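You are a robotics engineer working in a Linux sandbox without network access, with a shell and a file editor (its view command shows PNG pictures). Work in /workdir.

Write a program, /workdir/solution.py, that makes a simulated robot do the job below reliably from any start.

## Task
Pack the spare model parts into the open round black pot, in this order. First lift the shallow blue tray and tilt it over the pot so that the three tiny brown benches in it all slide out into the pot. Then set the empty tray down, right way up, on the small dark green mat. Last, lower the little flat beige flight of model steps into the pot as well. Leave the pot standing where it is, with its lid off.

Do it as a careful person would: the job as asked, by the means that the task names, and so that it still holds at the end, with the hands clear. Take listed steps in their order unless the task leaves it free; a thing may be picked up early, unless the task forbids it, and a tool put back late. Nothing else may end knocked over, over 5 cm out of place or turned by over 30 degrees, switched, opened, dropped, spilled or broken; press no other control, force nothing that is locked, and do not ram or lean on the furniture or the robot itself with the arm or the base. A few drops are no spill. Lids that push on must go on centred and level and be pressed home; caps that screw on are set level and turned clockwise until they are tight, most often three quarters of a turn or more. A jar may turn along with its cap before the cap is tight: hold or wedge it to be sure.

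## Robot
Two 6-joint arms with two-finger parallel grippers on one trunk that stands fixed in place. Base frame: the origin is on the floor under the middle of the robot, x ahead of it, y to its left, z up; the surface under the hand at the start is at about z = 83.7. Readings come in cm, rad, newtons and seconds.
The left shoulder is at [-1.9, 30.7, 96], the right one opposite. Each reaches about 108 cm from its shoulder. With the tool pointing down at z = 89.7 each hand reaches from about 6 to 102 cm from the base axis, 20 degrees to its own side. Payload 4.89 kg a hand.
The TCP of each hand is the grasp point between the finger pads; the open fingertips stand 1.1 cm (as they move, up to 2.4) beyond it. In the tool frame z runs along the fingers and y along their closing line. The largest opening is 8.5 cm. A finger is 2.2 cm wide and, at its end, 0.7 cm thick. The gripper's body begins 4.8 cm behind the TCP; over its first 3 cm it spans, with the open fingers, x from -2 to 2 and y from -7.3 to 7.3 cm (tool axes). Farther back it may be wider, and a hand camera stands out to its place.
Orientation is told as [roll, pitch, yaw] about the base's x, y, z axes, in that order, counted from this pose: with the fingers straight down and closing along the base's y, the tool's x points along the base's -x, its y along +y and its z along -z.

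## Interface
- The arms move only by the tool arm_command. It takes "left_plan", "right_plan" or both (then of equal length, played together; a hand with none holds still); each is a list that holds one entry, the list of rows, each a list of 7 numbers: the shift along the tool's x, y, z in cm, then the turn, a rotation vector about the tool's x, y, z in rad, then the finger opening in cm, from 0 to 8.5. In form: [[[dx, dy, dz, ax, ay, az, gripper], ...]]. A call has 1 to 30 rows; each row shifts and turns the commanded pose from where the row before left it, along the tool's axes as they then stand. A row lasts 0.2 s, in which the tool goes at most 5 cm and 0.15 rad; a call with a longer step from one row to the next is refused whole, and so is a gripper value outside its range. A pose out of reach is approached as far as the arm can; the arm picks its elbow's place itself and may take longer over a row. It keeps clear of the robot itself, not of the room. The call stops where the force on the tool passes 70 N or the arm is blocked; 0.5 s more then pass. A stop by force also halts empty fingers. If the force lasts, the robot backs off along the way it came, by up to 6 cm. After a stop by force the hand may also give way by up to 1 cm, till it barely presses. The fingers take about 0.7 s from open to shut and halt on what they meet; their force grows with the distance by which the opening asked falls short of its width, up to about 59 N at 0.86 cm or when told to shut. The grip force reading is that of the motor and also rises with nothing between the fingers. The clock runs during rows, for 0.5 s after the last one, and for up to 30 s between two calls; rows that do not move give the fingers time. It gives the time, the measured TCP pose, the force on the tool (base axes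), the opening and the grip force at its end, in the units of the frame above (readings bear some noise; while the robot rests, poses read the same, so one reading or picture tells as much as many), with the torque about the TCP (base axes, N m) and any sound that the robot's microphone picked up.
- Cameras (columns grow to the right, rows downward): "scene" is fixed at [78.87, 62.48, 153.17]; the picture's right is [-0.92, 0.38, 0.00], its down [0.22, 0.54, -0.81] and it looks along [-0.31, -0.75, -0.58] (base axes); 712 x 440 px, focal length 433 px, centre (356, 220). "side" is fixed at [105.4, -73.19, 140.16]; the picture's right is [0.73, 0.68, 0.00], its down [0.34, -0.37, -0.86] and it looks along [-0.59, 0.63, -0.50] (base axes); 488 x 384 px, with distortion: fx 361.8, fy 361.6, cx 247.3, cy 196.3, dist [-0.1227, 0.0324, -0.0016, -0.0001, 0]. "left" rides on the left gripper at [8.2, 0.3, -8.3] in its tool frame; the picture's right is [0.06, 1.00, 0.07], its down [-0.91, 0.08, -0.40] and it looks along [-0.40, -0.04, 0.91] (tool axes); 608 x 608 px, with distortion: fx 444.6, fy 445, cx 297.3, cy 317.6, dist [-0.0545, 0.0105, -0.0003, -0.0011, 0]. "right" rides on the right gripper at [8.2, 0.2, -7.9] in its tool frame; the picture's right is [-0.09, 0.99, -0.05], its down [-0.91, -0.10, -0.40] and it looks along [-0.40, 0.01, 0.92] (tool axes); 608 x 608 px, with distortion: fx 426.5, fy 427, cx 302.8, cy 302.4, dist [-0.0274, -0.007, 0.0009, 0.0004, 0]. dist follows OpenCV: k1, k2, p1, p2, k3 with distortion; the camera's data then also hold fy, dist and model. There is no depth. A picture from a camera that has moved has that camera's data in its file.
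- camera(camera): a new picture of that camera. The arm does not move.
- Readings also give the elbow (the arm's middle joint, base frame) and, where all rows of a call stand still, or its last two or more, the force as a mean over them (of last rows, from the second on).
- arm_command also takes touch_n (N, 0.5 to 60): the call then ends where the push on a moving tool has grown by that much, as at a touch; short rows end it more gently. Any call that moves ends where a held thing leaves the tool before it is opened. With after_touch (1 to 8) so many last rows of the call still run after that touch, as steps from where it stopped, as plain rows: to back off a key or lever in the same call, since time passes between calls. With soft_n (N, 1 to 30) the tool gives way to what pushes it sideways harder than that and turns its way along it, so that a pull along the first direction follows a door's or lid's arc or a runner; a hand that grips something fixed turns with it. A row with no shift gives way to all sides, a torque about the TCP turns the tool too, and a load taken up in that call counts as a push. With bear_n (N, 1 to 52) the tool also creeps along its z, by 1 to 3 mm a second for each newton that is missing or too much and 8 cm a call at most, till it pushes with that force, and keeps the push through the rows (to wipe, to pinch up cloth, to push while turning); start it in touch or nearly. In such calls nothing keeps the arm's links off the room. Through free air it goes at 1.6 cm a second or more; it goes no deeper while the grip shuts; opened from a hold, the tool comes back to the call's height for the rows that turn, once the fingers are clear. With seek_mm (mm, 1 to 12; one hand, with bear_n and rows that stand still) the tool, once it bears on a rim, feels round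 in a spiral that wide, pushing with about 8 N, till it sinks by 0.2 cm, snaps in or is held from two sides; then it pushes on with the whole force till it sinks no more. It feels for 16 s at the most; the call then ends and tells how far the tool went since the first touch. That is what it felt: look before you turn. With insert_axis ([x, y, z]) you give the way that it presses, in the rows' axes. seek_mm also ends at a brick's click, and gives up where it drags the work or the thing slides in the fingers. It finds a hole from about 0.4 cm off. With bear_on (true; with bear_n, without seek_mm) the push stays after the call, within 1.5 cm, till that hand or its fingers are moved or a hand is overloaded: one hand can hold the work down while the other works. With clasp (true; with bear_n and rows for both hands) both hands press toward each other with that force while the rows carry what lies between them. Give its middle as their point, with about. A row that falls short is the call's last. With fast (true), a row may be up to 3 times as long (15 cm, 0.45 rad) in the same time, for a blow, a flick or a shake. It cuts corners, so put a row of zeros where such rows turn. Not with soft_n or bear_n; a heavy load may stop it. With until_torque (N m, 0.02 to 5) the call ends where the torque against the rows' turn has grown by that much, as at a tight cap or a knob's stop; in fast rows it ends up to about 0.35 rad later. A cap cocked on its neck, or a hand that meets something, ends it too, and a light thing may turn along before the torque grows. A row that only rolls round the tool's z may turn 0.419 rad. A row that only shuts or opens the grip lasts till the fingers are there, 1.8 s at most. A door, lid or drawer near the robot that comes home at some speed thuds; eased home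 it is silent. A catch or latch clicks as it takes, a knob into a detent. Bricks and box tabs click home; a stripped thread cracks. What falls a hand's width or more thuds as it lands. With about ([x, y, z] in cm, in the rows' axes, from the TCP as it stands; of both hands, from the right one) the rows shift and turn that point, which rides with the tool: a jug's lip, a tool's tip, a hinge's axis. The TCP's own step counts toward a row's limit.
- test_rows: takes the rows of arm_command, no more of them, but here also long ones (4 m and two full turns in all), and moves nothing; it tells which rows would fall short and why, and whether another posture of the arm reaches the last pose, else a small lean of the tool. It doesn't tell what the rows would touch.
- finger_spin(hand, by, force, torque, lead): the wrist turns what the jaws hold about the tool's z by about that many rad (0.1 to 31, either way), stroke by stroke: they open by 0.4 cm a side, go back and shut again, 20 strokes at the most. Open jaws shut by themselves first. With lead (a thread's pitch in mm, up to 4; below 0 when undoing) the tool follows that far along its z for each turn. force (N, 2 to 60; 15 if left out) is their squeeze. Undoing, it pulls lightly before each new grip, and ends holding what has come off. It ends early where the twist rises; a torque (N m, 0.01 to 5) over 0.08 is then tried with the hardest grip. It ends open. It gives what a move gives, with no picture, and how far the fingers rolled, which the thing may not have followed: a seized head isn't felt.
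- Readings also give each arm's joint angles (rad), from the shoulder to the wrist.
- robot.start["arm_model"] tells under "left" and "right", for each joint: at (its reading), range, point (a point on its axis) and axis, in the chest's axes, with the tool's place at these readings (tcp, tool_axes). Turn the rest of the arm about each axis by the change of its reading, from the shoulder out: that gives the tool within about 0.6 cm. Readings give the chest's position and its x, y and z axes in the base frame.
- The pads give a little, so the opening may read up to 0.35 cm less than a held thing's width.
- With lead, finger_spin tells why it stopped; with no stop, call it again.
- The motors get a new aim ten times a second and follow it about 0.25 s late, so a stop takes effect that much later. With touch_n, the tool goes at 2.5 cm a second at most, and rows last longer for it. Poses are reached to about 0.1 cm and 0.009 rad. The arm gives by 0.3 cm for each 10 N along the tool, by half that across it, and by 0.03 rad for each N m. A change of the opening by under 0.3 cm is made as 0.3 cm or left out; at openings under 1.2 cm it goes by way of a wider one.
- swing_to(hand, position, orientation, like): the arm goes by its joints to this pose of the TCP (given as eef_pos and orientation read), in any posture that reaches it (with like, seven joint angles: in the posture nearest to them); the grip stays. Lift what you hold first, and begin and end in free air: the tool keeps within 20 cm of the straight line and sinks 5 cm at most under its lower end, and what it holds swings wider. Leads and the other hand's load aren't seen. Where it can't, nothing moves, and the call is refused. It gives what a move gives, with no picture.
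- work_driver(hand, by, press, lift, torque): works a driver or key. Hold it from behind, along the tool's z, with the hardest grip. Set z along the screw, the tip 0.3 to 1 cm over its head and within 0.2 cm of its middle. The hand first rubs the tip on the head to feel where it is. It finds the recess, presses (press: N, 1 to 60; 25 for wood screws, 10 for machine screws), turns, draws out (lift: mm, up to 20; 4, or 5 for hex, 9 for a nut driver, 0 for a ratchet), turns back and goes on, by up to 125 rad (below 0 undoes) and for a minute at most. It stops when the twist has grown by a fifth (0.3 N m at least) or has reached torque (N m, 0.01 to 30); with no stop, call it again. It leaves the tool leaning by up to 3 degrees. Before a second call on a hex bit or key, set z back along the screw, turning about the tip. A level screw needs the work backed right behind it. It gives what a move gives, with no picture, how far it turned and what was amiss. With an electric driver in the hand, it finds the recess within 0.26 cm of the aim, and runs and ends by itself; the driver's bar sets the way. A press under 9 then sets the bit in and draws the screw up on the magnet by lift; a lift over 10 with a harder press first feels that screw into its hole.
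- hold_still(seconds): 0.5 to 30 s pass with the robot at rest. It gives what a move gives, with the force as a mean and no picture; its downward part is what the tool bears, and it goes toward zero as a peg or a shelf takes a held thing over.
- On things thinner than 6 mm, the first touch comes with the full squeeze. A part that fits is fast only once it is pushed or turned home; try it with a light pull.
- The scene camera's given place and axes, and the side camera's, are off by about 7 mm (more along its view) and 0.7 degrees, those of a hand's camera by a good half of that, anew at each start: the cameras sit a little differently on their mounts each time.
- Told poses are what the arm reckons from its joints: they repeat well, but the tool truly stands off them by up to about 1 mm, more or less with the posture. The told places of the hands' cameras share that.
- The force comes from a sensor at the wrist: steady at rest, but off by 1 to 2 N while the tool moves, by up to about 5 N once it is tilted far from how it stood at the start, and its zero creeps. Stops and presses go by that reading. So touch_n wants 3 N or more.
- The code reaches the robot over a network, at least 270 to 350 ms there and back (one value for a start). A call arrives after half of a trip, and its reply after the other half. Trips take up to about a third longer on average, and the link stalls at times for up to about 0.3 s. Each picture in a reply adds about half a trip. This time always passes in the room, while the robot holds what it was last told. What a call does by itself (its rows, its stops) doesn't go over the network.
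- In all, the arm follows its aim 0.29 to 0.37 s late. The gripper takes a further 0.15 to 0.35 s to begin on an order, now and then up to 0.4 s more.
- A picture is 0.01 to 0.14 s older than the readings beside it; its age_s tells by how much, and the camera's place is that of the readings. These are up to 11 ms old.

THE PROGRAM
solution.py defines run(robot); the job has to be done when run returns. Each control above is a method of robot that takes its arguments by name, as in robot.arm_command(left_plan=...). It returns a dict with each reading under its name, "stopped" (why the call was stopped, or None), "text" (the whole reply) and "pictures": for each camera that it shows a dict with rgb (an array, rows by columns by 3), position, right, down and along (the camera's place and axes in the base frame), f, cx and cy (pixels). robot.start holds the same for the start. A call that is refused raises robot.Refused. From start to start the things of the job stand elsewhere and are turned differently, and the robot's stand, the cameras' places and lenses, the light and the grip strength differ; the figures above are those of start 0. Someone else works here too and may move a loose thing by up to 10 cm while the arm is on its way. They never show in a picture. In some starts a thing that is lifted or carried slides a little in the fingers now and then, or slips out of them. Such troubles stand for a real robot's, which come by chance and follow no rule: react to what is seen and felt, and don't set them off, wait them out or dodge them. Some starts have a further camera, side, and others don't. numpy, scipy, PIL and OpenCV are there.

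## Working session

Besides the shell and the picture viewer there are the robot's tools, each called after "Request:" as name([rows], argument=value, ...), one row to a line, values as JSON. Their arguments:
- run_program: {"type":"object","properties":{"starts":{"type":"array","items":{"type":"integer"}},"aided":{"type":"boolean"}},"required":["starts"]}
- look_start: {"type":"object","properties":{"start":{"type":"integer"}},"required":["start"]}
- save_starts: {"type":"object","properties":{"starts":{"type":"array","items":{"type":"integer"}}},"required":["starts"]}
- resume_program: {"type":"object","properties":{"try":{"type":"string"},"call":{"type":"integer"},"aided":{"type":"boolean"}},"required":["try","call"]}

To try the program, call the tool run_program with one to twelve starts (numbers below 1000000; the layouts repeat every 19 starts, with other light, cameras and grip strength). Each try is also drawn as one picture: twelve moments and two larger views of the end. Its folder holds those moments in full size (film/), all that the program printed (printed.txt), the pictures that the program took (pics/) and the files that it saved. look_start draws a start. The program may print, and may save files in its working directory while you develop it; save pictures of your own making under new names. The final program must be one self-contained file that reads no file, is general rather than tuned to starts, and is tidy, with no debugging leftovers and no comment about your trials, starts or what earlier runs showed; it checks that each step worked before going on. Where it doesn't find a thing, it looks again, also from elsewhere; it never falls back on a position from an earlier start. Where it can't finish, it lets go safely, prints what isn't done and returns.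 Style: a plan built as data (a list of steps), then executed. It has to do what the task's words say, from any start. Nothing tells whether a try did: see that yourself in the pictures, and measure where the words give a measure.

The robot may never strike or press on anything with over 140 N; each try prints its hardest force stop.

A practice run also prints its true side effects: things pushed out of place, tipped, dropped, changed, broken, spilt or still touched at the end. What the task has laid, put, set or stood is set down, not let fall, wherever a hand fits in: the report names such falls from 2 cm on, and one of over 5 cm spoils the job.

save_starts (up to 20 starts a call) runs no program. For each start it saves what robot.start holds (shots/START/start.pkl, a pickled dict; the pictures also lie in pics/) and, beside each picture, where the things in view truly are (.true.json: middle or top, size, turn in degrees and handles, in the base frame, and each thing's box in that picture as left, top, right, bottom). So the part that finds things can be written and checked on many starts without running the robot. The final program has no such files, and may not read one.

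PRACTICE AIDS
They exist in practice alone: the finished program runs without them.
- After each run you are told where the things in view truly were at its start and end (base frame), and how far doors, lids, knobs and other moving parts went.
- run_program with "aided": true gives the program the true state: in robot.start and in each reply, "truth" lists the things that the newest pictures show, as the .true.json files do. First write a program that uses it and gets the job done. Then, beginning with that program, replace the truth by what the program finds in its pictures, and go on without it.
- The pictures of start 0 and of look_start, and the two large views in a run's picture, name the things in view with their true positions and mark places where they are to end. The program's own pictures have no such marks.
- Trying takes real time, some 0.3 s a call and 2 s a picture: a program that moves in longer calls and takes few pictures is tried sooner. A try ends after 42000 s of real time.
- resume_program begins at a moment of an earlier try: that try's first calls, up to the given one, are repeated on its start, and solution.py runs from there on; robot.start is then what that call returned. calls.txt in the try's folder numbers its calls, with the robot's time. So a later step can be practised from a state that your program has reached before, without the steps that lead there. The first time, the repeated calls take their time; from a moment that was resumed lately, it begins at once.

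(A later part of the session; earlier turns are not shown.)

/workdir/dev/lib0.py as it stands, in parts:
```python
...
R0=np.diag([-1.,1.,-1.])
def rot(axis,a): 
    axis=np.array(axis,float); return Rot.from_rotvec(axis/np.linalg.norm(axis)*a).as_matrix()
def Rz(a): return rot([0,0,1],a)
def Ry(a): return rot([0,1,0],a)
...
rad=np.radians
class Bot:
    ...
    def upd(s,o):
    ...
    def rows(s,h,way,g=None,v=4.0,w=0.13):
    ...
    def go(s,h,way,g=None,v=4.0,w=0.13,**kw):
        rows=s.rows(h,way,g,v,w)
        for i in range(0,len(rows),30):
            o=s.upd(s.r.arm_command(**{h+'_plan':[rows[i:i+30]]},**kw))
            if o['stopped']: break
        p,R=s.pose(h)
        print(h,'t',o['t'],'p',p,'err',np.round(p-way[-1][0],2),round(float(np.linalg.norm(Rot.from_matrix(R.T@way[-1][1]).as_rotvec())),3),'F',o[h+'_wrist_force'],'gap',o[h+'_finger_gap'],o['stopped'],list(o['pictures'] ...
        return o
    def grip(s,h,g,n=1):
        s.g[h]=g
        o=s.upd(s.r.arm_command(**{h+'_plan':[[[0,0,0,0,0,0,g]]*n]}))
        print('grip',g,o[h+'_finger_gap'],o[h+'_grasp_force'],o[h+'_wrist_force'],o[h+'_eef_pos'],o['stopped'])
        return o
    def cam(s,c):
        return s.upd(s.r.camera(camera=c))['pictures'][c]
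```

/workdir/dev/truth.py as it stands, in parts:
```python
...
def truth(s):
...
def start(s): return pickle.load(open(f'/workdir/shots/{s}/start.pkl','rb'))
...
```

```bash
cd /workdir
cat dev/lib0.py - > solution.py <<'E'
import sys, json
def tool(head,lean): return Rz(rad(head))@Ry(-rad(lean))@R0
def tip(w): return np.sqrt(5.75**2-(w/2-0.55)**2)-3.3
def run(robot):
    old=sys.stdout; sys.stdout=open('log.txt','w'); data=[]
    try: main(robot,data)
    finally:
        sys.stdout.close(); sys.stdout=old; pickle.dump(data,open('data.pkl','wb'))
def main(robot,data):
    b=Bot(robot)
    def T(k): return b.truth[k]
    def snap(tag,*cams):
        for c in cams:
            p=b.cam(c); 
            data.append(dict(tag=tag,cam=c,pic=p,truth=json.loads(json.dumps(b.truth)),state={k:v for k,v in b.last.items() if k not in('pictures','truth','text')}))
    def rel(tag,k):
        t=T(k); p,R=b.pose('left')
        print('##',tag,k[-5:],t['centre'],t['yaw'],t['tilt'],'inhand',np.round(R.T@(t['centre']-p),1),'gap',b.last['left_finger_gap'],'pot',T('airbrush cleaning pot')['centre'],'B',[round(x['centre'][2]-z,1) for x in b.truth['benches']],[l for l in b.last['text'].split('\n') if not l.startswith(('left','right','t:','chest'))])
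    def view(P,D,head,off):
        R=tool(head,off-24); cam=np.array(P)+D*(Rz(rad(head))@[-np.sin(rad(off)),0,np.cos(rad(off))])
        return cam-R@[8.2,0,-8.2],R
    def both(L,Rr):
        a=b.rows('left',[L]); c=b.rows('right',[Rr]); n=max(len(a),len(c))
        a+=[[0]*6+[b.g['left']]]*(n-len(a)); c+=[[0]*6+[b.g['right']]]*(n-len(c))
        o=b.upd(robot.arm_command(left_plan=[a],right_plan=[c])); print('both',o['stopped'],np.round(b.pose('left')[0]-L[0],1),np.round(b.pose('right')[0]-Rr[0],1))
    for c,p in robot.start['pictures'].items(): data.append(dict(tag='start',cam=c,pic=p,truth=json.loads(json.dumps(b.truth)),state={k:v for k,v in b.last.items() if k not in('pictures','truth','text')}))
    z0=min(b.pose(h)[0][2] for h in ('left','right'))-36
    for head,off in ((0,10),(65,28),(0,40),(-65,28)):
        both(view([66,19,z0],40,head,off),view([66,-24,z0],40,head,off)); snap('survey','left','right')
    z=T('parts tray')['foot_top_z'][0]
    def potc():
        pot=T('airbrush cleaning pot')
        return np.array([*pot['centre'][:2],z])+Rz(rad(pot['yaw']))@[0,(pot['size'][1]-pot['size'][0])/2,0],pot['size'][2]
    pc,ph=potc()
    b.go('right',[view(pc+[2,0,0],30,0,5)]); snap('pot','right')
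    psi=46
    def grasp():
        t=T('parts tray'); Y=Rz(rad(t['yaw']+90))
        c=np.array([*t['centre'][:2],z]); L,W,H=t['size']
        R=Y@tool(0,psi)
        corner=c+Y@[-0.8,L/2-0.15,0.4]
        return corner-R@[1.1,0,2.4],R,c,Y,(L,W,H)
    watch=lambda: view(pc+[3,7,7],42,70,42)
    p,R,c,Y,(L,W,H)=grasp()
    both(view(c+[2,0,0],26,0,15),watch()); snap('tray','left','right')
    p,R,c,Y,_=grasp()
    b.go('left',[(p+[0,0,10],R),(p+[0,0,3.5],R)],g=2.0); snap('hover','left','right'); rel('hover','parts tray')
    p2,R,c,Y,_=grasp()
    if np.linalg.norm(p2-p)>.3: b.go('left',[(p+[0,0,10],R),(p2+[0,0,10],R),(p2+[0,0,3.5],R)]); snap('hover','left','right')
    p=p2
    b.go('left',[(p+[0,0,-0.3],R)],touch_n=4,v=0.3)
    p=b.pose('left')[0]+[0,0,0.15]; b.go('left',[(p,R)])
    b.grip('left',0); snap('gripped','left','right'); rel('gripped','parts tray')
    b.go('left',[(p+[0,0,ph+2],R)],v=1.5); snap('lifted','left','right'); rel('lifted','parts tray')
    lip=R.T@(c+Y@[W/2-0.4,-L/2+0.4,H]-p)
    be=rad(-42); d=Y@[np.cos(be),np.sin(be),0]; a=np.cross([0,0,1],d)
    head=np.arctan2(pc[1]-42,pc[0]-6)+rad(15)
    def pose(th):
        Q=rot(a,rad(th))@R
        Q=Rz(head-np.arctan2(Q[1,2],Q[0,2]))@Q
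        hz=np.interp(th,[0,45,90,120,130],[H+2,H+0.5,0,0,1])
        return pc+[0,0,ph+hz]-Q@lip,Q
    pc,ph=potc()
    b.go('left',[pose(0)],v=2,w=0.08); snap('tilt0','right'); rel('0','parts tray')
    last=0
    for th in (65,100,110,120,130):
        pc,ph=potc()
        b.go('left',[pose(t) for t in np.arange(last+2.5,th+.1,2.5)]); last=th; 
        if th in (65,100,130): snap('tilt%d'%th,'right')
        if th==65: snap('tilt65','left')
        rel(str(th),'parts tray')
    b.go('left',[pose(t) for t in np.arange(125,-1,-5)]); snap('back','right'); rel('back','parts tray')
    m=T('small craft mat'); Ym=Rz(rad(m['yaw']+90)); cm=np.array([*m['centre'][:2],m['foot_top_z'][1]])
    D=Ym@Y.T; q=cm+D@(p-c)+Ym@[-0.3,-1,0]; Q=D@R
    b.go('left',[(q+[-6,0,ph+2],Q)],v=2.5); snap('mat','left','right'); rel('overmat','parts tray')
    b.go('left',[(q+[0,0,ph+2],Q),(q+[0,0,1.],Q)],v=2)
    b.go('left',[(q+[0,0,-0.5],Q)],touch_n=3,v=0.15); rel('down','parts tray')
    b.grip('left',1.6)
    b.go('left',[(q+[0,0,4],Q),(q+[-3,0,14],Q)],v=2); snap('placed','left','right'); rel('placed','parts tray')
    S='model entrance steps'
    def grasp():
        t=T(S); y=(t['yaw']+90+15)%180-90-15; Y=Rz(rad(y))
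        return np.array([*t['centre'][:2],z]),Y,t['size'],y
    c,Y,(L,W,H),y=grasp(); off=L/2-0.7
    b.go('left',[(q+[-10,0,16],R0),view(c,22,y,20)],g=8.5); snap('steps','left'); rel('steps',S)
    for i in range(2):
        c,Y,_,y=grasp()
        b.go('left',[(c+Y@[off,0,8],Y@R0),(c+Y@[off,0,4.5],Y@R0)],g=W+1.4); snap('stepshover','left'); rel('hover',S)
        if np.linalg.norm(grasp()[0]-c)<.3: break
    b.go('left',[(c+Y@[off,0,1.5],Y@R0)],v=0.15,touch_n=3)
    p=b.pose('left')[0]+[0,0,tip(W)-tip(W+1.4)]
    b.go('left',[(p,Y@R0)])
    b.grip('left',0); rel('gripped',S)
    b.go('left',[(p+[0,0,ph+4],Y@R0)],v=2); snap('stepsheld','left'); rel('lifted',S)
    pc,ph=potc()
    head=np.degrees(np.arctan2(pc[1]-42,pc[0]-6))+8
    Q=tool(head,23)
    def goal():
        pc,ph=potc(); q=pc-Q@[off-0.3,0,1.7]; q[2]=z+ph; return q
    b.go('left',[(goal()+[0,0,6.5],Q)],v=2.5); snap('overpot','left','right'); rel('over',S)
    q=goal()
    b.go('left',[(q+[0,0,6.5],Q)],v=2.5)
    b.go('left',[(q,Q)],v=0.5,touch_n=4)
    b.go('left',[(q+[0,0,-2.5],Q)],v=0.15,touch_n=3); snap('inpot','left'); rel('in',S)
    print('## tcp under rim',z+ph-b.pose('left')[0][2],'table',z)
    b.grip('left',b.last['left_finger_gap']+0.4,3); rel('open',S)
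    b.go('left',[(b.pose('left')[0]+[0,0,10],Q)],v=1); snap('out','left'); rel('out',S)
    b.go('left',[([45,20,z+30],R0)])
    b.go('right',[view(pc+[2,0,0],26,0,5)]); snap('end','right'); rel('end',S)
E
```

```text
(no output)
```

Request:
run_program(starts=[1,2,3,4,5,8,9,11], aided=true)

```text
start 1: the program ran to its end; ended at 125 s after 73 calls; force stops 0; side effects: none; picture: runs/005_start1/film.png
truly, at the start (base frame, cm): parts tray middle [62.6, 7.5, 77.2], turned -84.0 degrees; airbrush cleaning pot middle [58.8, -13.4, 79.3], turned 90.0 degrees; model waiting bench middle [61.2, 7.3, 76.9], turned -84.0 degrees; model waiting bench middle [63.9, 7.6, 76.9], turned -84.0 degrees; model waiting bench middle [62.6, 7.5, 76.9], turned -84.0 degrees; small craft mat middle [83.5, 2.7, 76.3], turned -84.0 degrees; model entrance steps middle [55.3, 35.1, 76.6], turned 175.0 degrees; cleaning pot lid middle [69.5, -32.8, 80.3], turned -84.0 degrees
truly, at the end (base frame, cm): parts tray middle [84.1, 1.7, 77.6], turned -84.0 degrees; airbrush cleaning pot middle [58.8, -13.4, 79.3], turned 90.0 degrees; model waiting bench middle [59.1, -14.2, 76.7], turned 155.0 degrees; model waiting bench middle [53.9, -12.4, 76.7], turned -144.0 degrees; model waiting bench middle [58.1, -10.0, 76.7], turned 162.0 degrees; small craft mat middle [83.5, 2.7, 76.3], turned -84.0 degrees; model entrance steps middle [56.0, 21.9, 76.6], turned -167.0 degrees; cleaning pot lid middle [69.5, -32.8, 80.3], turned -84.0 degrees; pliers handle middle [93.3, -5.2, 78.7], turned to 34.0 degrees (shut 0.0, open 50.0); yellow strip lead middle [95.4, 1.1, 83.8]; long-nose pliers middle [96.7, -5.5, 78.7], turned 69.0 degrees; blue strip lead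 middle [93.1, 7.1, 80.5]; magnifier middle [83.3, 18.0, 81.4], turned to -0.3 degrees (shut -5.0, open 95.0); clip wing nut middle [91.3, 14.2, 85.2], turned to 0.0 degrees (shut -180.0, open 90.0); clip arm middle [93.1, 13.4, 87.7], turned to -0.0 degrees (shut -60.0, open 60.0); wired light strip middle [94.3, 12.7, 90.2], turned -90.0 degrees
truly, parts that move: magnifier turns from -5 (shut) to 95 (open) degrees: -0.3 at the start, -0.3 to -0.3 on the way, -0.3 at the end; magnifier wing nut turns from -180 (shut) to 90 (open) degrees: -0 at the start, -0 to -0 on the way, -0 at the end; clip wing nut turns from -180 (shut) to 90 (open) degrees: 0 at the start, 0 to 0 on the way, 0 at the end; clip arm turns from -60 (shut) to 60 (open) degrees: -0 at the start, -0 to -0 on the way, -0 at the end; stand cross bar turns from -60 (shut) to 60 (open) degrees: 0 at the start, 0 to 0 on the way, 0 at the end; crocodile clip turns from 0 (shut) to 26 (open) degrees: -0 at the start, -0 to -0 on the way, -0 at the end; spare-clamp wing nut turns from -180 (shut) to 90 (open) degrees: 0 at the start, 0 to 0 on the way, 0 at the end; bar wing nut turns from -180 (shut) to 90 (open) degrees: 0 at the start, 0 to 0 on the way, 0 at the end

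start 2: the program ran to its end; ended at 126 s after 73 calls; force stops 0; side effects: none; picture: runs/005_start2/film.png
truly, at the start (base frame, cm): parts tray middle [58.2, -0.6, 76.6], turned -88.0 degrees; airbrush cleaning pot middle [52.0, -27.1, 78.5], turned 82.0 degrees; model waiting bench middle [56.9, -0.7, 76.3], turned -88.0 degrees; model waiting bench middle [59.6, -0.6, 76.3], turned -88.0 degrees; model waiting bench middle [58.3, -0.6, 76.3], turned -88.0 degrees; small craft mat middle [77.8, -6.8, 75.7], turned -88.0 degrees; model entrance steps middle [49.3, 35.3, 75.9], turned 67.0 degrees; cleaning pot lid middle [61.8, -39.6, 79.5], turned -88.0 degrees; magnifier middle [78.9, 7.8, 80.6], turned to -0.2 degrees (shut -5.0, open 95.0)
truly, at the end (base frame, cm): parts tray middle [77.6, -7.9, 76.9], turned -88.0 degrees; airbrush cleaning pot middle [52.3, -27.8, 78.5], turned 73.0 degrees; model waiting bench middle [52.1, -25.0, 76.0], turned -70.0 degrees; model waiting bench middle [53.6, -27.7, 76.0], turned 104.0 degrees; model waiting bench middle [52.8, -29.5, 76.1], turned 148.0 degrees; small craft mat middle [77.8, -6.8, 75.7], turned -88.0 degrees; model entrance steps middle [50.3, -27.1, 76.7], turned -49.0 degrees; cleaning pot lid middle [61.8, -39.6, 79.5], turned -88.0 degrees; pliers handle middle [86.5, -15.0, 78.1], turned to 34.0 degrees (shut 0.0, open 50.0); long-nose pliers middle [90.1, -15.6, 78.1], turned 65.0 degrees; yellow strip lead middle [89.1, -9.3, 83.0]; blue strip lead middle [87.2, -3.1, 79.7]; model wall panel middle [66.2, -65.5, 75.5], turned -88.0 degrees; magnifier middle [78.9, 7.8, 80.6], turned to -0.2 degrees (shut -5.0, open 95.0); clip arm middle [87.8, 2.7, 86.7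], turned to -0.0 degrees (shut -60.0, open 60.0); wired light strip middle [89.0, 1.9, 89.1], turned -95.0 degrees
truly, parts that move: magnifier turns from -5 (shut) to 95 (open) degrees: -0.2 at the start, -0.2 to -0.2 on the way, -0.2 at the end; magnifier wing nut turns from -180 (shut) to 90 (open) degrees: 0 at the start, 0 to 0 on the way, 0 at the end; spare-clamp wing nut turns from -180 (shut) to 90 (open) degrees: 0 at the start, 0 to 0 on the way, 0 at the end; stand cross bar turns from -60 (shut) to 60 (open) degrees: 0 at the start, 0 to 0 on the way, 0 at the end; bar wing nut turns from -180 (shut) to 90 (open) degrees: 0 at the start, 0 to 0 on the way, 0 at the end; clip arm turns from -60 (shut) to 60 (open) degrees: -0 at the start, -0 to -0 on the way, -0 at the end; clip wing nut turns from -180 (shut) to 90 (open) degrees: 0 at the start, 0 to 0 on the way, 0 at the end; spare clamp pin turns from -50 (shut) to 50 (open) degrees: -0 at the start, -0 to -0 on the way, -0 at the end

start 3: the program ran to its end; ended at 129 s after 73 calls; force stops 0; side effects: none; picture: runs/005_start3/film.png
truly, at the start (base frame, cm): parts tray middle [60.0, 5.2, 85.5], turned -85.0 degrees; airbrush cleaning pot middle [56.7, -11.5, 87.8], turned -72.0 degrees; model waiting bench middle [58.5, 5.1, 85.2], turned -85.0 degrees; model waiting bench middle [61.5, 5.4, 85.2], turned -85.0 degrees; model waiting bench middle [60.0, 5.2, 85.2], turned -85.0 degrees; small craft mat middle [82.8, -0.7, 84.5], turned -85.0 degrees; model entrance steps middle [60.6, 17.4, 84.8], turned -84.0 degrees; cleaning pot lid middle [66.3, -39.3, 89.0], turned -85.0 degrees
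truly, at the end (base frame, cm): parts tray middle [82.7, -1.5, 85.9], turned -85.0 degrees; airbrush cleaning pot middle [56.8, -11.5, 87.8], turned -72.0 degrees; model waiting bench middle [61.6, -9.3, 85.0], turned -38.0 degrees; model waiting bench middle [57.4, -14.6, 84.9], turned -13.0 degrees; model waiting bench middle [55.9, -12.8, 84.9], turned -24.0 degrees; small craft mat middle [82.8, -0.7, 84.5], turned -85.0 degrees; model entrance steps middle [59.1, -10.9, 85.2], turned -41.0 degrees; cleaning pot lid middle [66.3, -39.3, 89.0], turned -85.0 degrees; pliers handle middle [93.3, -9.7, 87.1], turned to 34.0 degrees (shut 0.0, open 50.0); yellow strip lead middle [95.8, -2.9, 92.8]; magnifier middle [83.2, 16.2, 90.0], turned to -0.3 degrees (shut -5.0, open 95.0); blue strip lead middle [93.4, 3.8, 89.1]; long-nose pliers middle [97.1, -10.1, 87.1], turned 68.0 degrees; clip wing nut middle [91.9, 11.7, 94.3], turned to 0.0 degrees (shut -180.0, open 90.0); clip arm middle [93.8, 10.7, 97.0], turned to -0.0 degrees (shut -60.0, open 60.0); magnifier wing nut middle [89.2, 16.2, 93.3], turned to 0.0 degrees (shut -180.0, open 90.0)
truly, parts that move: magnifier turns from -5 (shut) to 95 (open) degrees: -0.2 at the start, -0.3 to -0.2 on the way, -0.3 at the end; magnifier wing nut turns from -180 (shut) to 90 (open) degrees: 0 at the start, 0 to 0 on the way, 0 at the end; clip wing nut turns from -180 (shut) to 90 (open) degrees: 0 at the start, 0 to 0 on the way, 0 at the end; clip arm turns from -60 (shut) to 60 (open) degrees: -0 at the start, -0 to -0 on the way, -0 at the end; stand cross bar turns from -60 (shut) to 60 (open) degrees: 0 at the start, 0 to 0 on the way, 0 at the end; crocodile clip turns from 0 (shut) to 26 (open) degrees: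 -0.1 at the start, -0.1 to -0.1 on the way, -0.1 at the end; spare-clamp wing nut turns from -180 (shut) to 90 (open) degrees: 0 at the start, 0 to 0 on the way, 0 at the end; bar wing nut turns from -180 (shut) to 90 (open) degrees: 0 at the start, 0 to 0 on the way, 0 at the end

start 4: the program ran to its end; ended at 123 s after 73 calls; force stops 0; side effects: none; picture: runs/005_start4/film.png
truly, at the start (base frame, cm): parts tray middle [57.3, 1.7, 85.6], turned -84.0 degrees; airbrush cleaning pot middle [60.0, -22.3, 87.8], turned 136.0 degrees; model waiting bench middle [55.8, 1.5, 85.3], turned -84.0 degrees; model waiting bench middle [58.8, 1.9, 85.3], turned -84.0 degrees; model waiting bench middle [57.3, 1.7, 85.3], turned -84.0 degrees; small craft mat middle [80.4, -3.6, 84.6], turned -84.0 degrees; model entrance steps middle [45.0, 19.3, 84.9], turned -152.0 degrees
truly, at the end (base frame, cm): parts tray middle [80.4, -4.6, 86.0], turned -84.0 degrees; airbrush cleaning pot middle [60.0, -22.3, 87.8], turned 136.0 degrees; model waiting bench middle [58.3, -19.9, 84.9], turned 162.0 degrees; model waiting bench middle [61.5, -21.6, 84.9], turned 118.0 degrees; model waiting bench middle [59.8, -21.9, 85.1], turned 151.0 degrees; small craft mat middle [80.4, -3.6, 84.6], turned -84.0 degrees; model entrance steps middle [58.4, -23.9, 85.7], turned 132.0 degrees; cleaning pot lid middle [64.9, -42.9, 89.0], turned -84.0 degrees; pliers handle middle [91.1, -12.3, 87.2], turned to 34.0 degrees (shut 0.0, open 50.0); long-nose pliers middle [95.3, -12.7, 87.3], turned 69.0 degrees; yellow strip lead middle [93.7, -5.4, 92.9]; blue strip lead middle [90.8, 0.9, 89.2]; magnifier middle [80.3, 13.3, 90.1], turned to -0.4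 degrees (shut -5.0, open 95.0); clip wing nut middle [89.1, 9.1, 94.4], turned to 0.0 degrees (shut -180.0, open 90.0); clip arm middle [91.0, 8.2, 97.2], turned to -0.0 degrees (shut -60.0, open 60.0); wired light strip middle [92.4, 7.5, 99.9], turned -91.0 degrees
truly, parts that move: magnifier turns from -5 (shut) to 95 (open) degrees: -0.2 at the start, -0.4 to -0.2 on the way, -0.4 at the end; magnifier wing nut turns from -180 (shut) to 90 (open) degrees: 0 at the start, 0 to 0 on the way, 0 at the end; clip arm turns from -60 (shut) to 60 (open) degrees: -0 at the start, -0 to -0 on the way, -0 at the end; spare-clamp wing nut turns from -180 (shut) to 90 (open) degrees: 0 at the start, 0 to 0 on the way, 0 at the end; stand cross bar turns from -60 (shut) to 60 (open) degrees: 0 at the start, 0 to 0 on the way, 0 at the end; clip wing nut turns from -180 (shut) to 90 (open) degrees: 0 at the start, 0 to 0 on the way, 0 at the end; spare clamp pin turns from -50 (shut) to 50 (open) degrees: -0 at the start, -0 to -0 on the way, -0 at the end; crocodile clip turns from 0 (shut) to 26 (open) degrees: -0 at the start, -0 to -0 on the way, -0 at the end

start 5: the program ran to its end; ended at 127 s after 73 calls; force stops 0; side effects: none; picture: runs/005_start5/film.png
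truly, at the start (base frame, cm): parts tray middle [54.9, -1.3, 83.6], turned -93.0 degrees; airbrush cleaning pot middle [48.3, -19.5, 85.8], turned -145.0 degrees; model waiting bench middle [53.5, -1.2, 83.2], turned -93.0 degrees; model waiting bench middle [56.4, -1.3, 83.2], turned -93.0 degrees; model waiting bench middle [54.9, -1.3, 83.2], turned -93.0 degrees; small craft mat middle [76.6, -9.9, 82.5], turned -93.0 degrees; model entrance steps middle [52.6, 23.9, 82.8], turned -33.0 degrees; cleaning pot lid middle [55.7, -45.7, 86.9], turned -93.0 degrees
truly, at the end (base frame, cm): parts tray middle [76.2, -10.9, 84.0], turned -93.0 degrees; airbrush cleaning pot middle [48.4, -19.6, 85.8], turned -145.0 degrees; model waiting bench middle [47.5, -24.0, 83.0], turned -119.0 degrees; model waiting bench middle [49.5, -24.8, 82.9], turned 125.0 degrees; model waiting bench middle [46.1, -22.4, 82.9], turned 114.0 degrees; small craft mat middle [76.6, -9.9, 82.5], turned -93.0 degrees; model entrance steps middle [48.9, -21.6, 83.8], turned -45.0 degrees; cleaning pot lid middle [55.7, -45.7, 86.9], turned -93.0 degrees; pliers handle middle [85.7, -20.0, 85.2], turned to 34.0 degrees (shut 0.0, open 50.0); yellow strip lead middle [89.0, -13.6, 90.7]; long-nose pliers middle [89.5, -20.9, 85.2], turned 60.0 degrees; blue strip lead middle [87.4, -6.7, 87.1]; magnifier middle [79.0, 6.6, 88.1], turned to -0.1 degrees (shut -5.0, open 95.0); clip arm middle [88.7, 0.0, 94.9], turned to -0.0 degrees (shut -60.0, open 60.0); wired light strip middle [89.9, -0.9, 97.7], turned -99.0 degrees; crocodile clip middle [89.7, -0.4, 95.6], turned to -0.1 degrees (shut 0.0, open 26.0)
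truly, parts that move: magnifier turns from -5 (shut) to 95 (open) degrees: -0.1 at the start, -0.1 to -0.1 on the way, -0.1 at the end; magnifier wing nut turns from -180 (shut) to 90 (open) degrees: 0 at the start, 0 to 0 on the way, 0 at the end; spare-clamp wing nut turns from -180 (shut) to 90 (open) degrees: 0 at the start, 0 to 0 on the way, 0 at the end; spare clamp pin turns from -50 (shut) to 50 (open) degrees: -0 at the start, -0 to -0 on the way, -0 at the end; stand cross bar turns from -60 (shut) to 60 (open) degrees: 0 at the start, 0 to 0 on the way, 0 at the end; bar wing nut turns from -180 (shut) to 90 (open) degrees: 0 at the start, 0 to 0 on the way, 0 at the end; pliers handle turns from 0 (shut) to 50 (open) degrees: 34 at the start, 34 to 34 on the way, 34 at the end; clip wing nut turns from -180 (shut) to 90 (open) degrees: -0 at the start, -0 to -0 on the way, -0 at the end

start 8: the program ran to its end; ended at 128 s after 73 calls; force stops 0; side effects: none; picture: runs/005_start8/film.png
truly, at the start (base frame, cm): parts tray middle [55.3, -9.6, 85.2], turned -97.0 degrees; airbrush cleaning pot middle [55.2, -40.5, 87.5], turned 77.0 degrees; model waiting bench middle [53.8, -9.5, 84.9], turned -97.0 degrees; model waiting bench middle [56.8, -9.8, 84.9], turned -97.0 degrees; model waiting bench middle [55.3, -9.6, 84.9], turned -97.0 degrees; small craft mat middle [76.7, -20.0, 84.2], turned -97.0 degrees; model entrance steps middle [70.1, 27.4, 84.5], turned 69.0 degrees; cleaning pot lid middle [52.6, -55.0, 88.7], turned -97.0 degrees
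truly, at the end (base frame, cm): parts tray middle [76.2, -21.0, 85.7], turned -97.0 degrees; airbrush cleaning pot middle [55.2, -40.5, 87.5], turned 77.0 degrees; model waiting bench middle [52.5, -40.7, 84.7], turned 85.0 degrees; model waiting bench middle [51.1, -37.6, 84.6], turned -78.0 degrees; model waiting bench middle [53.2, -43.0, 84.6], turned -171.0 degrees; small craft mat middle [76.7, -20.0, 84.2], turned -97.0 degrees; model entrance steps middle [54.4, -39.3, 85.5], turned -59.0 degrees; cleaning pot lid middle [52.6, -55.0, 88.7], turned -97.0 degrees; pliers handle middle [85.3, -31.1, 86.9], turned to 34.0 degrees (shut 0.0, open 50.0); long-nose pliers middle [89.0, -32.2, 86.9], turned 56.0 degrees; yellow strip lead middle [88.8, -24.7, 92.6]; blue strip lead middle [87.6, -17.6, 88.8]; glass work board middle [96.7, -38.1, 85.3], turned -98.0 degrees; clip wing nut middle [88.1, -9.6, 94.1], turned to 0.0 degrees (shut -180.0, open 90.0); clip arm middle [89.8, -10.9, 96.9], turned to -0.0 degrees (shut -60.0, open 60.0); wired light strip middle [91.0, -11.9, 99.7], turned -104.0 degrees
truly, parts that move: clip arm turns from -60 (shut) to 60 (open) degrees: -0 at the start, -0 to -0 on the way, -0 at the end; crocodile clip turns from 0 (shut) to 26 (open) degrees: -0 at the start, -0 to -0 on the way, -0 at the end; clip wing nut turns from -180 (shut) to 90 (open) degrees: 0 at the start, 0 to 0 on the way, 0 at the end; pliers handle turns from 0 (shut) to 50 (open) degrees: 34 at the start, 34 to 34 on the way, 34 at the end; magnifier turns from -5 (shut) to 95 (open) degrees: -0.2 at the start, -0.3 to -0.2 on the way, -0.3 at the end; magnifier wing nut turns from -180 (shut) to 90 (open) degrees: 0 at the start, 0 to 0 on the way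, 0 at the end; spare clamp pin turns from -50 (shut) to 50 (open) degrees: -0 at the start, -0 to -0 on the way, -0 at the end; spare-clamp wing nut turns from -180 (shut) to 90 (open) degrees: 0 at the start, 0 to 0 on the way, 0 at the end

start 9: the program ran to its end; ended at 123 s after 75 calls; force stops 0; side effects: none; picture: runs/005_start9/film.png
truly, at the start (base frame, cm): parts tray middle [55.1, 0.8, 87.8], turned -90.0 degrees; airbrush cleaning pot middle [66.4, -29.5, 90.1], turned -93.0 degrees; model waiting bench middle [53.6, 0.8, 87.5], turned -90.0 degrees; model waiting bench middle [56.6, 0.8, 87.5], turned -90.0 degrees; model waiting bench middle [55.1, 0.8, 87.5], turned -90.0 degrees; small craft mat middle [77.2, -7.0, 86.8], turned -90.0 degrees; model entrance steps middle [66.9, 15.0, 87.1], turned -120.0 degrees; cleaning pot lid middle [57.6, -43.7, 91.2], turned -90.0 degrees
truly, at the end (base frame, cm): parts tray middle [77.4, -7.9, 88.3], turned -90.0 degrees; airbrush cleaning pot middle [66.4, -29.5, 90.1], turned -93.0 degrees; model waiting bench middle [71.1, -29.4, 87.2], turned -100.0 degrees; model waiting bench middle [65.3, -32.1, 87.2], turned -47.0 degrees; model waiting bench middle [70.6, -26.9, 87.3], turned 52.0 degrees; small craft mat middle [77.2, -7.0, 86.8], turned -90.0 degrees; model entrance steps middle [67.9, -30.1, 88.0], turned 127.0 degrees; pliers handle middle [86.8, -16.8, 89.5], turned to 34.0 degrees (shut 0.0, open 50.0); long-nose pliers middle [90.4, -17.5, 89.5], turned 63.0 degrees; cleaning pot lid middle [57.6, -43.7, 91.2], turned -90.0 degrees; yellow strip lead middle [89.9, -10.2, 95.1]; glass work board middle [98.6, -22.4, 87.9], turned -91.0 degrees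; blue strip lead middle [88.1, -3.1, 91.4]; model station middle [107.9, -29.7, 100.2], turned -98.0 degrees; wired light strip middle [90.2, 2.5, 102.0], turned -97.0 degrees; clip arm middle [88.9, 3.4, 99.3], turned to -0.0 degrees (shut -60.0, open 60.0)
truly, parts that move: magnifier turns from -5 (shut) to 95 (open) degrees: -0.2 at the start, -0.3 to -0.2 on the way, -0.3 at the end; magnifier wing nut turns from -180 (shut) to 90 (open) degrees: -0 at the start, -0 to -0 on the way, -0 at the end; spare-clamp wing nut turns from -180 (shut) to 90 (open) degrees: 0 at the start, 0 to 0 on the way, 0 at the end; spare clamp pin turns from -50 (shut) to 50 (open) degrees: -0 at the start, -0 to -0 on the way, -0 at the end; stand cross bar turns from -60 (shut) to 60 (open) degrees: 0 at the start, 0 to 0 on the way, 0 at the end; bar wing nut turns from -180 (shut) to 90 (open) degrees: 0 at the start, 0 to 0 on the way, 0 at the end; clip wing nut turns from -180 (shut) to 90 (open) degrees: 0 at the start, 0 to 0 on the way, 0 at the end; clip arm turns from -60 (shut) to 60 (open) degrees: -0 at the start, -0 to -0 on the way, -0 at the end

start 11: the program ran to its end; ended at 129 s after 75 calls; force stops 0; side effects: none; picture: runs/005_start11/film.png
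truly, at the start (base frame, cm): parts tray middle [65.8, -6.4, 76.4], turned -93.0 degrees; airbrush cleaning pot middle [69.8, -24.5, 78.4], turned -101.0 degrees; model waiting bench middle [64.5, -6.3, 76.2], turned -93.0 degrees; model waiting bench middle [67.1, -6.5, 76.2], turned -93.0 degrees; model waiting bench middle [65.8, -6.4, 76.2], turned -93.0 degrees; small craft mat middle [84.9, -14.0, 75.6], turned -93.0 degrees; model entrance steps middle [64.7, 26.7, 75.8], turned 134.0 degrees; cleaning pot lid middle [66.3, -45.5, 79.4], turned -93.0 degrees
truly, at the end (base frame, cm): parts tray middle [84.6, -14.9, 76.8], turned -93.0 degrees; airbrush cleaning pot middle [69.9, -24.6, 78.4], turned -101.0 degrees; model waiting bench middle [68.2, -23.6, 75.9], turned 70.0 degrees; model waiting bench middle [69.6, -25.9, 75.9], turned 78.0 degrees; model waiting bench middle [72.3, -27.4, 75.9], turned -147.0 degrees; small craft mat middle [84.9, -14.1, 75.5], turned -93.0 degrees; model entrance steps middle [72.3, -23.9, 76.6], turned 150.0 degrees; pliers handle middle [92.9, -23.0, 78.0], turned to 34.0 degrees (shut 0.0, open 50.0); yellow strip lead middle [95.6, -17.5, 82.9]; long-nose pliers middle [96.2, -23.8, 78.0], turned 60.0 degrees; blue strip lead middle [94.3, -11.2, 79.6]; cleaning pot lid middle [66.3, -45.5, 79.4], turned -93.0 degrees; wired light strip middle [96.7, -6.2, 88.9], turned -100.0 degrees; clip arm middle [95.6, -5.4, 86.5], turned to -0.0 degrees (shut -60.0, open 60.0); magnifier middle [87.0, 0.4, 80.5], turned to -0.2 degrees (shut -5.0, open 95.0); glass work board middle [103.1, -28.4, 76.5], turned -94.0 degrees
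truly, parts that move: magnifier turns from -5 (shut) to 95 (open) degrees: -0.1 at the start, -0.2 to -0.1 on the way, -0.2 at the end; spare-clamp wing nut turns from -180 (shut) to 90 (open) degrees: 0 at the start, 0 to 0 on the way, 0 at the end; spare clamp pin turns from -50 (shut) to 50 (open) degrees: -0 at the start, -0 to -0 on the way, -0 at the end; pliers handle turns from 0 (shut) to 50 (open) degrees: 34 at the start, 34 to 34 on the way, 34 at the end; magnifier wing nut turns from -180 (shut) to 90 (open) degrees: 0 at the start, 0 to 0 on the way, 0 at the end; clip arm turns from -60 (shut) to 60 (open) degrees: -0 at the start, -0 to -0 on the way, -0 at the end; stand cross bar turns from -60 (shut) to 60 (open) degrees: 0 at the start, 0 to 0 on the way, 0 at the end; clip wing nut turns from -180 (shut) to 90 (open) degrees: -0 at the start, -0 to -0 on the way, -0 at the end
```

```bash
cd /workdir; cp solution.py dev/aided_full.py; grep '##' runs/005_start1/log.txt | cut -c4-170 | sed 's/pot \[[^]]*\]//' ; for s in 2 3 4 5 8 9 11; do echo == $s; grep -E '## (lifted|110|120|overmat|over|in|open|tcp)' runs/005_start$s/log.txt | sed 's/pot \[[^]]*\]//; s/tray \[[^]]*\] [-0-9.]*//; s/inhand//; s/ \[\]//' | awk '/steps/{sub(/B .*\]/,"")}1' | cut -c4-110; done
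```

```text
hover  tray [62.6, 7.5, 77.2] -84.0 0 inhand [ 2.5 -6.2  4.9] gap 2.03  B [0.9, 0.9, 0.9] []
gripped  tray [62.5, 7.4, 77.2] -84.0 0 inhand [ 0.1 -6.2  2.4] gap 0.29  B [0.9, 0.9, 0.9] []
lifted  tray [62.6, 7.4, 85.7] -84.0 1 inhand [ 0.1 -6.2  2.4] gap 0.29  B [9.4, 9.4, 9.4] []
0  tray [56.8, -6.4, 85.7] -122.0 1 inhand [ 0.1 -6.1  2.5] gap 0.29  B [9.4, 9.5, 9.4] []
65  tray [61.2, -13.8, 89.8] 128.0 65 inhand [ 0.1 -6.1  2.4] gap 0.29  B [9.2, 9.4, 9.5] []
100  tray [56.9, -15.0, 89.5] 80.0 100 inhand [ 0.1 -6.2  2.5] gap 0.29  B [8.7, 8.6, 8.8] []
110  tray [55.6, -15.0, 89.2] 71.0 110 inhand [ 0.1 -6.2  2.5] gap 0.29  B [1.5, 7.4, 2.6] []
120  tray [54.5, -14.9, 89.1] 62.0 120 inhand [ 0.  -6.1  2.4] gap 0.29  B [0.7, 0.7, 0.7] []
130  tray [53.3, -14.8, 89.5] 56.0 130 inhand [ 0.1 -6.2  2.4] gap 0.29  B [0.7, 0.7, 0.7] []
back  tray [57.4, -6.8, 85.1] -123.0 3 inhand [-0.  -6.1  3.4] gap 0.29  B [0.7, 0.7, 0.7] []
overmat  tray [78.0, 1.6, 85.5] -84.0 3 inhand [ 0.  -6.2  3.3] gap 0.29  B [0.7, 0.7, 0.7] []
down  tray [84.0, 1.7, 77.7] -84.0 3 inhand [-0.  -6.1  3.4] gap 0.29  B [0.7, 0.7, 0.7] ["stopped in row 6 (left hand): the force on the tool c
placed  tray [84.1, 1.7, 77.6] -84.0 0 inhand [ 7.4 -6.3 15. ] gap 1.6  B [0.7, 0.7, 0.7] []
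steps steps [55.3, 35.1, 76.6] 175.0 0 inhand [-0.7 -0.1 11.4] gap 8.51  B [0.7, 0.7, 0.7] []
hover steps [55.3, 35.1, 76.6] 175.0 0 inhand [2.7 0.  4. ] gap 5.33  B [0.7, 0.7, 0.7] []
gripped steps [55.3, 35.1, 76.6] 175.0 0 inhand [2.8 0.  1.7] gap 3.89  B [0.7, 0.7, 0.7] []
lifted steps [55.2, 35.1, 87.0] 175.0 0 inhand [2.8 0.1 1.7] gap 3.89  B [0.7, 0.7, 0.7] []
over steps [56.0, 21.9, 76.6] -167.0 0 inhand [ 5.3  5.1 11.4] gap 0.0  B [0.7, 0.7, 0.7] ['stopped in row 8 (left hand): the held thing left th
in steps [56.0, 21.9, 76.6] -167.0 0 inhand [24.1 26.7 -6.5] gap 0.0  B [0.7, 0.7, 0.7] []
tcp under rim 2.510000000000005 table 76.0
open steps [56.0, 21.9, 76.6] -167.0 0 inhand [24.1 26.7 -6.5] gap 0.4  B [0.7, 0.7, 0.7] []
out steps [56.0, 21.9, 76.6] -167.0 0 inhand [27.9 26.7  2.6] gap 0.4  B [0.7, 0.7, 0.7] []
end steps [56.0, 21.9, 76.6] -167.0 0 inhand [-11.1   1.9  29.5] gap 0.4  B [0.7, 0.7, 0.7] []
== 2
lifted   0  [-0.  -5.9  2.5] gap 0.28  B [9.2, 9.2, 9.2]
110   110  [ 0.1 -5.9  2.5] gap 0.28  B [0.9, 0.6, 0.7]
120   120  [ 0.1 -5.9  2.6] gap 0.28  B [0.6, 0.6, 0.7]
overmat   0  [ 0.  -5.9  2.5] gap 0.28  B [0.6, 0.6, 0.7]
lifted steps [49.2, 35.2, 86.2] 67.0 1  [ 2.6 -0.   1.7] gap 3.71  
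over steps [49.9, -26.6, 85.2] -49.0 23  [ 2.6 -0.1  1.6] gap 3.71  
in steps [50.0, -26.7, 78.2] -49.0 23  [ 2.6 -0.   1.8] gap 3.71  
tcp under rim 0.7500000000000142 table 75.4
open steps [50.3, -27.1, 76.7] -49.0 7  [ 2.7 -0.1  3.4] gap 4.09  
== 3
lifted   0  [-0.1 -6.7  2.4] gap 0.31  B [10.2, 10.2, 10.2]
110   110  [ 0.2 -6.9  2.5] gap 0.31  B [3.0, 1.6, 0.9]
120   120  [ 0.1 -6.9  2.5] gap 0.31  B [0.8, 0.7, 0.7]
overmat   0  [-0.  -6.6  2.4] gap 0.31  B [0.8, 0.7, 0.7]
lifted steps [60.6, 17.5, 95.9] -83.0 0  [ 3.1 -0.   1.6] gap 4.29  
over steps [58.6, -10.6, 95.3] -36.0 23  [2.9 0.2 1.6] gap 4.29  
in steps [58.6, -10.7, 87.2] -36.0 23  [2.9 0.1 1.6] gap 4.29  
tcp under rim 1.6400000000000006 table 84.2
open steps [59.1, -10.9, 85.2] -40.0 0  [3.2 0.3 3.6] gap 4.63  
== 4
lifted   0  [ 0.  -6.9  2.2] gap 0.31  B [10.4, 10.4, 10.4]
110   110  [ 0.1 -6.9  2.2] gap 0.31  B [1.0, 2.4, 1.3]
120   120  [ 0.1 -6.8  2.2] gap 0.31  B [0.7, 0.7, 0.9]
overmat   3  [-0.2 -6.8  2.4] gap 0.31  B [0.7, 0.7, 0.9]
lifted steps [44.9, 19.2, 96.0] -152.0 0  [3.2 0.1 1.6] gap 4.32  
over steps [58.2, -23.5, 95.1] 136.0 23  [3.2 0.1 1.6] gap 4.32  
in steps [58.3, -23.6, 87.4] 136.0 26  [3.2 0.  1.9] gap 4.29  
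tcp under rim 1.0100000000000051 table 84.2
open steps [58.4, -23.9, 85.7] 132.0 11  [ 3.6 -0.1  3.6] gap 4.68  
== 5
lifted   0  [-0.  -6.7  2.5] gap 0.31  B [10.2, 10.2, 10.2]
110   110  [ 0.  -6.8  2.4] gap 0.31  B [0.9, 0.8, 0.7]
120   120  [-0.  -6.7  2.4] gap 0.31  B [0.8, 0.7, 0.7]
overmat   0  [ 0.  -6.7  2.4] gap 0.31  B [0.8, 0.7, 0.7]
lifted steps [52.6, 23.9, 93.9] -33.0 0  [3.  0.  1.7] gap 4.25  
over steps [49.2, -21.0, 93.1] -48.0 23  [ 3.  -0.   1.7] gap 4.25  
in steps [49.4, -20.9, 85.2] -48.0 23  [3.  0.1 1.6] gap 4.25  
tcp under rim 1.4399999999999977 table 82.2
open steps [48.8, -21.5, 83.8] -46.0 14  [ 3.5 -0.8  2.9] gap 4.68  
== 8
lifted   0  [ 0.1 -6.8  2.4] gap 0.31  B [10.2, 10.2, 10.2]
110   110  [-0.  -6.9  2.4] gap 0.31  B [0.8, 2.4, 0.7]
120   120  [-0.  -6.9  2.3] gap 0.31  B [0.8, 0.7, 0.7]
overmat   0  [ 0.1 -6.9  2.3] gap 0.31  B [0.8, 0.7, 0.7]
lifted steps [70.1, 27.4, 95.7] 69.0 0  [ 3.1 -0.   1.6] gap 4.33  
over steps [53.0, -39.8, 94.6] -52.0 23  [ 3.2 -0.   1.6] gap 4.33  
in steps [52.9, -39.7, 86.9] -52.0 22  [3.2 0.  1.6] gap 4.33  
tcp under rim 1.5200000000000102 table 83.9
open steps [54.4, -39.3, 85.5] -59.0 15  [3.2 1.4 3.1] gap 4.72  
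== 9
lifted   0  [-0.  -6.7  2.5] gap 0.32  B [10.2, 10.2, 10.2]
110   108  [-0.3 -6.7  2.6] gap 0.32  B [0.7, 1.0, 1.9] ['heard: thud']
120   118  [-0.3 -6.7  2.7] gap 0.32  B [0.7, 0.7, 0.8]
overmat   3  [-0.3 -6.8  2.7] gap 0.32  B [0.7, 0.7, 0.8]
lifted steps [67.9, 21.9, 98.2] -111.0 0  [3.  0.1 1.7] gap 4.25  
over steps [68.0, -29.4, 97.5] 138.0 23  [3.  0.1 1.7] gap 4.25  
in steps [68.2, -29.3, 89.3] 138.0 23  [ 3.  -0.   1.6] gap 4.25  
tcp under rim 1.6299999999999955 table 86.5
open steps [67.9, -30.1, 88.0] 127.0 13  [ 3.3 -0.8  2.9] gap 4.64  
== 11
lifted   0  [ 0.  -5.9  2.5] gap 0.29  B [9.0, 9.1, 9.1]
110   110  [-0.1 -5.9  2.5] gap 0.29  B [8.4, 8.1, 8.1]
120   120  [-0.1 -5.9  2.5] gap 0.29  B [0.6, 0.6, 0.6]
overmat   0  [ 0.  -5.9  2.5] gap 0.29  B [0.6, 0.6, 0.6] ['hardest press of base, trunk or arm so far: 52 
lifted steps [61.0, 18.1, 86.0] 134.0 0  [ 2.4 -0.   1.7] gap 3.71  
over steps [71.5, -24.7, 85.5] 142.0 23  [2.4 0.1 1.8] gap 3.71  
in steps [71.5, -24.8, 77.7] 142.0 23  [ 2.5 -0.   1.8] gap 3.71  
tcp under rim 1.1800000000000068 table 75.3
open steps [72.2, -23.9, 76.6] 149.0 13  [2.9 1.1 2.8] gap 4.08  
```

```bash
cd /workdir; grep -n -B3 -m1 'hardest' runs/005_start11/log.txt | cut -c1-330; grep -c hardest runs/005*/log.txt; grep -h 'held thing' runs/005_start1/log.txt | head -1 | cut -c1-300; grep -hE '^(left|right|both)' runs/005*/log.txt | grep -v -e 'None' -e 'as much as was asked' | cut -c1-250; python3 - <<'E'
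import re,glob
for f in sorted(glob.glob('/workdir/runs/005*/log.txt')):
    L=open(f).read().split('\n')
    for i,l in enumerate(L):
        m=re.search(r'err \[([^]]*)\] ([\d.]+)',l)
        if m and 'None' in l and (max(abs(float(x)) for x in m[1].split())>0.35 or float(m[2])>.02): print(f[14:26],l[:120],L[i+1][:12])
        if l.startswith('both') and max(abs(float(x)) for x in re.findall(r'-?\d+\.\d*',l))>.4: print(f[14:26],l)
E
```

```text
23-left t 56.2 p [ 64.89 -29.54  91.42] err [-0.06  0.03 -0.04] 0.004 F [-3.0, 0.9, 0.1] gap 0.29 None []
24-## 120  tray [69.1, -26.5, 87.6] 64.0 120 inhand [-0.1 -5.9  2.5] gap 0.29 pot [69.8, -24.5, 78.4] B [0.6, 0.6, 0.6] []
25-left t 58.8 p [ 63.66 -29.51  93.52] err [ 0.36 -0.01  2.34] 0.029 F [-3.5, 1.2, 0.1] gap 0.29 stopped in row 4 (left hand): the arm was blocked (forearm on something outside); the commanded pose is now the measured one []
26:## 130  tray [68.3, -26.5, 90.4] 59.0 128 inhand [-0.1 -5.9  2.4] gap 0.29 pot [69.8, -24.5, 78.4] B [0.6, 0.6, 0.6] ['the left forearm leant on something, up to 60 N', 'hardest press of base, trunk or arm so far: 52 N', 'stops so far: 1', 'stopped in row 4 (left hand): the arm was blocked (forearm on something outside); the 
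runs/005_start1/log.txt:0
runs/005_start11/log.txt:15
runs/005_start2/log.txt:0
runs/005_start3/log.txt:0
runs/005_start4/log.txt:0
runs/005_start5/log.txt:0
runs/005_start8/log.txt:0
runs/005_start9/log.txt:0
left t 99.7 p [57.97 16.29 88.81] err [-0.17 30.67 -0.19] 0.453 F [0.5, 0.3, -0.7] gap 0.0 stopped in row 8 (left hand): the held thing left the tool; the commanded pose is now the measured one []
left t 99.7 p [57.97 16.29 88.81] err [-0.17 30.67 -0.19] 0.453 F [0.5, 0.3, -0.7] gap 0.0 stopped in row 8 (left hand): the held thing left the tool; the commanded pose is now the measured one []
left t 58.8 p [ 63.66 -29.51  93.52] err [ 0.36 -0.01  2.34] 0.029 F [-3.5, 1.2, 0.1] gap 0.29 stopped in row 4 (left hand): the arm was blocked (forearm on something outside); the commanded pose is now the measured one []
005_start2/l left t 105.1 p [ 51.08 -27.85  87.7 ] err [-0.06  0.07 -0.4 ] 0.003 F [1.1, 1.3, -2.2] gap 3.71 None [] ## over step
005_start8/l left t 45.5 p [ 64.68 -38.39 103.55] err [ 5.59  7.02 -1.77] 0.708 F [0.2, -0.8, -1.5] gap 0.31 None [] ## 65  tray 
005_start8/l left t 57.0 p [ 43.26 -43.35 102.42] err [ 0.37 -0.21  0.12] 0.039 F [1.7, -2.5, -1.8] gap 0.31 None [] ## 130  tray
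005_start8/l left t 63.1 p [ 63.   -40.02 103.97] err [  4.67 -13.86   7.85] 1.4 F [0.4, -1.2, -0.4] gap 0.31 None [] ## back  tra
005_start9/l left t 44.6 p [ 79.05 -24.67 105.68] err [ 3.93  9.05 -2.01] 0.799 F [0.0, -0.4, -0.1] gap 0.32 None [] ## 65  tray 
005_start9/l left t 47.9 p [ 74.63 -33.31 107.46] err [9.17 1.99 0.71] 0.679 F [0.8, -0.9, 0.4] gap 0.32 None [] ## 100  tray
005_start9/l left t 60.3 p [ 77.31 -28.35 106.56] err [  6.51 -13.18   7.91] 1.465 F [-0.1, -1.1, 0.1] gap 0.32 None [] ## back  tra
```

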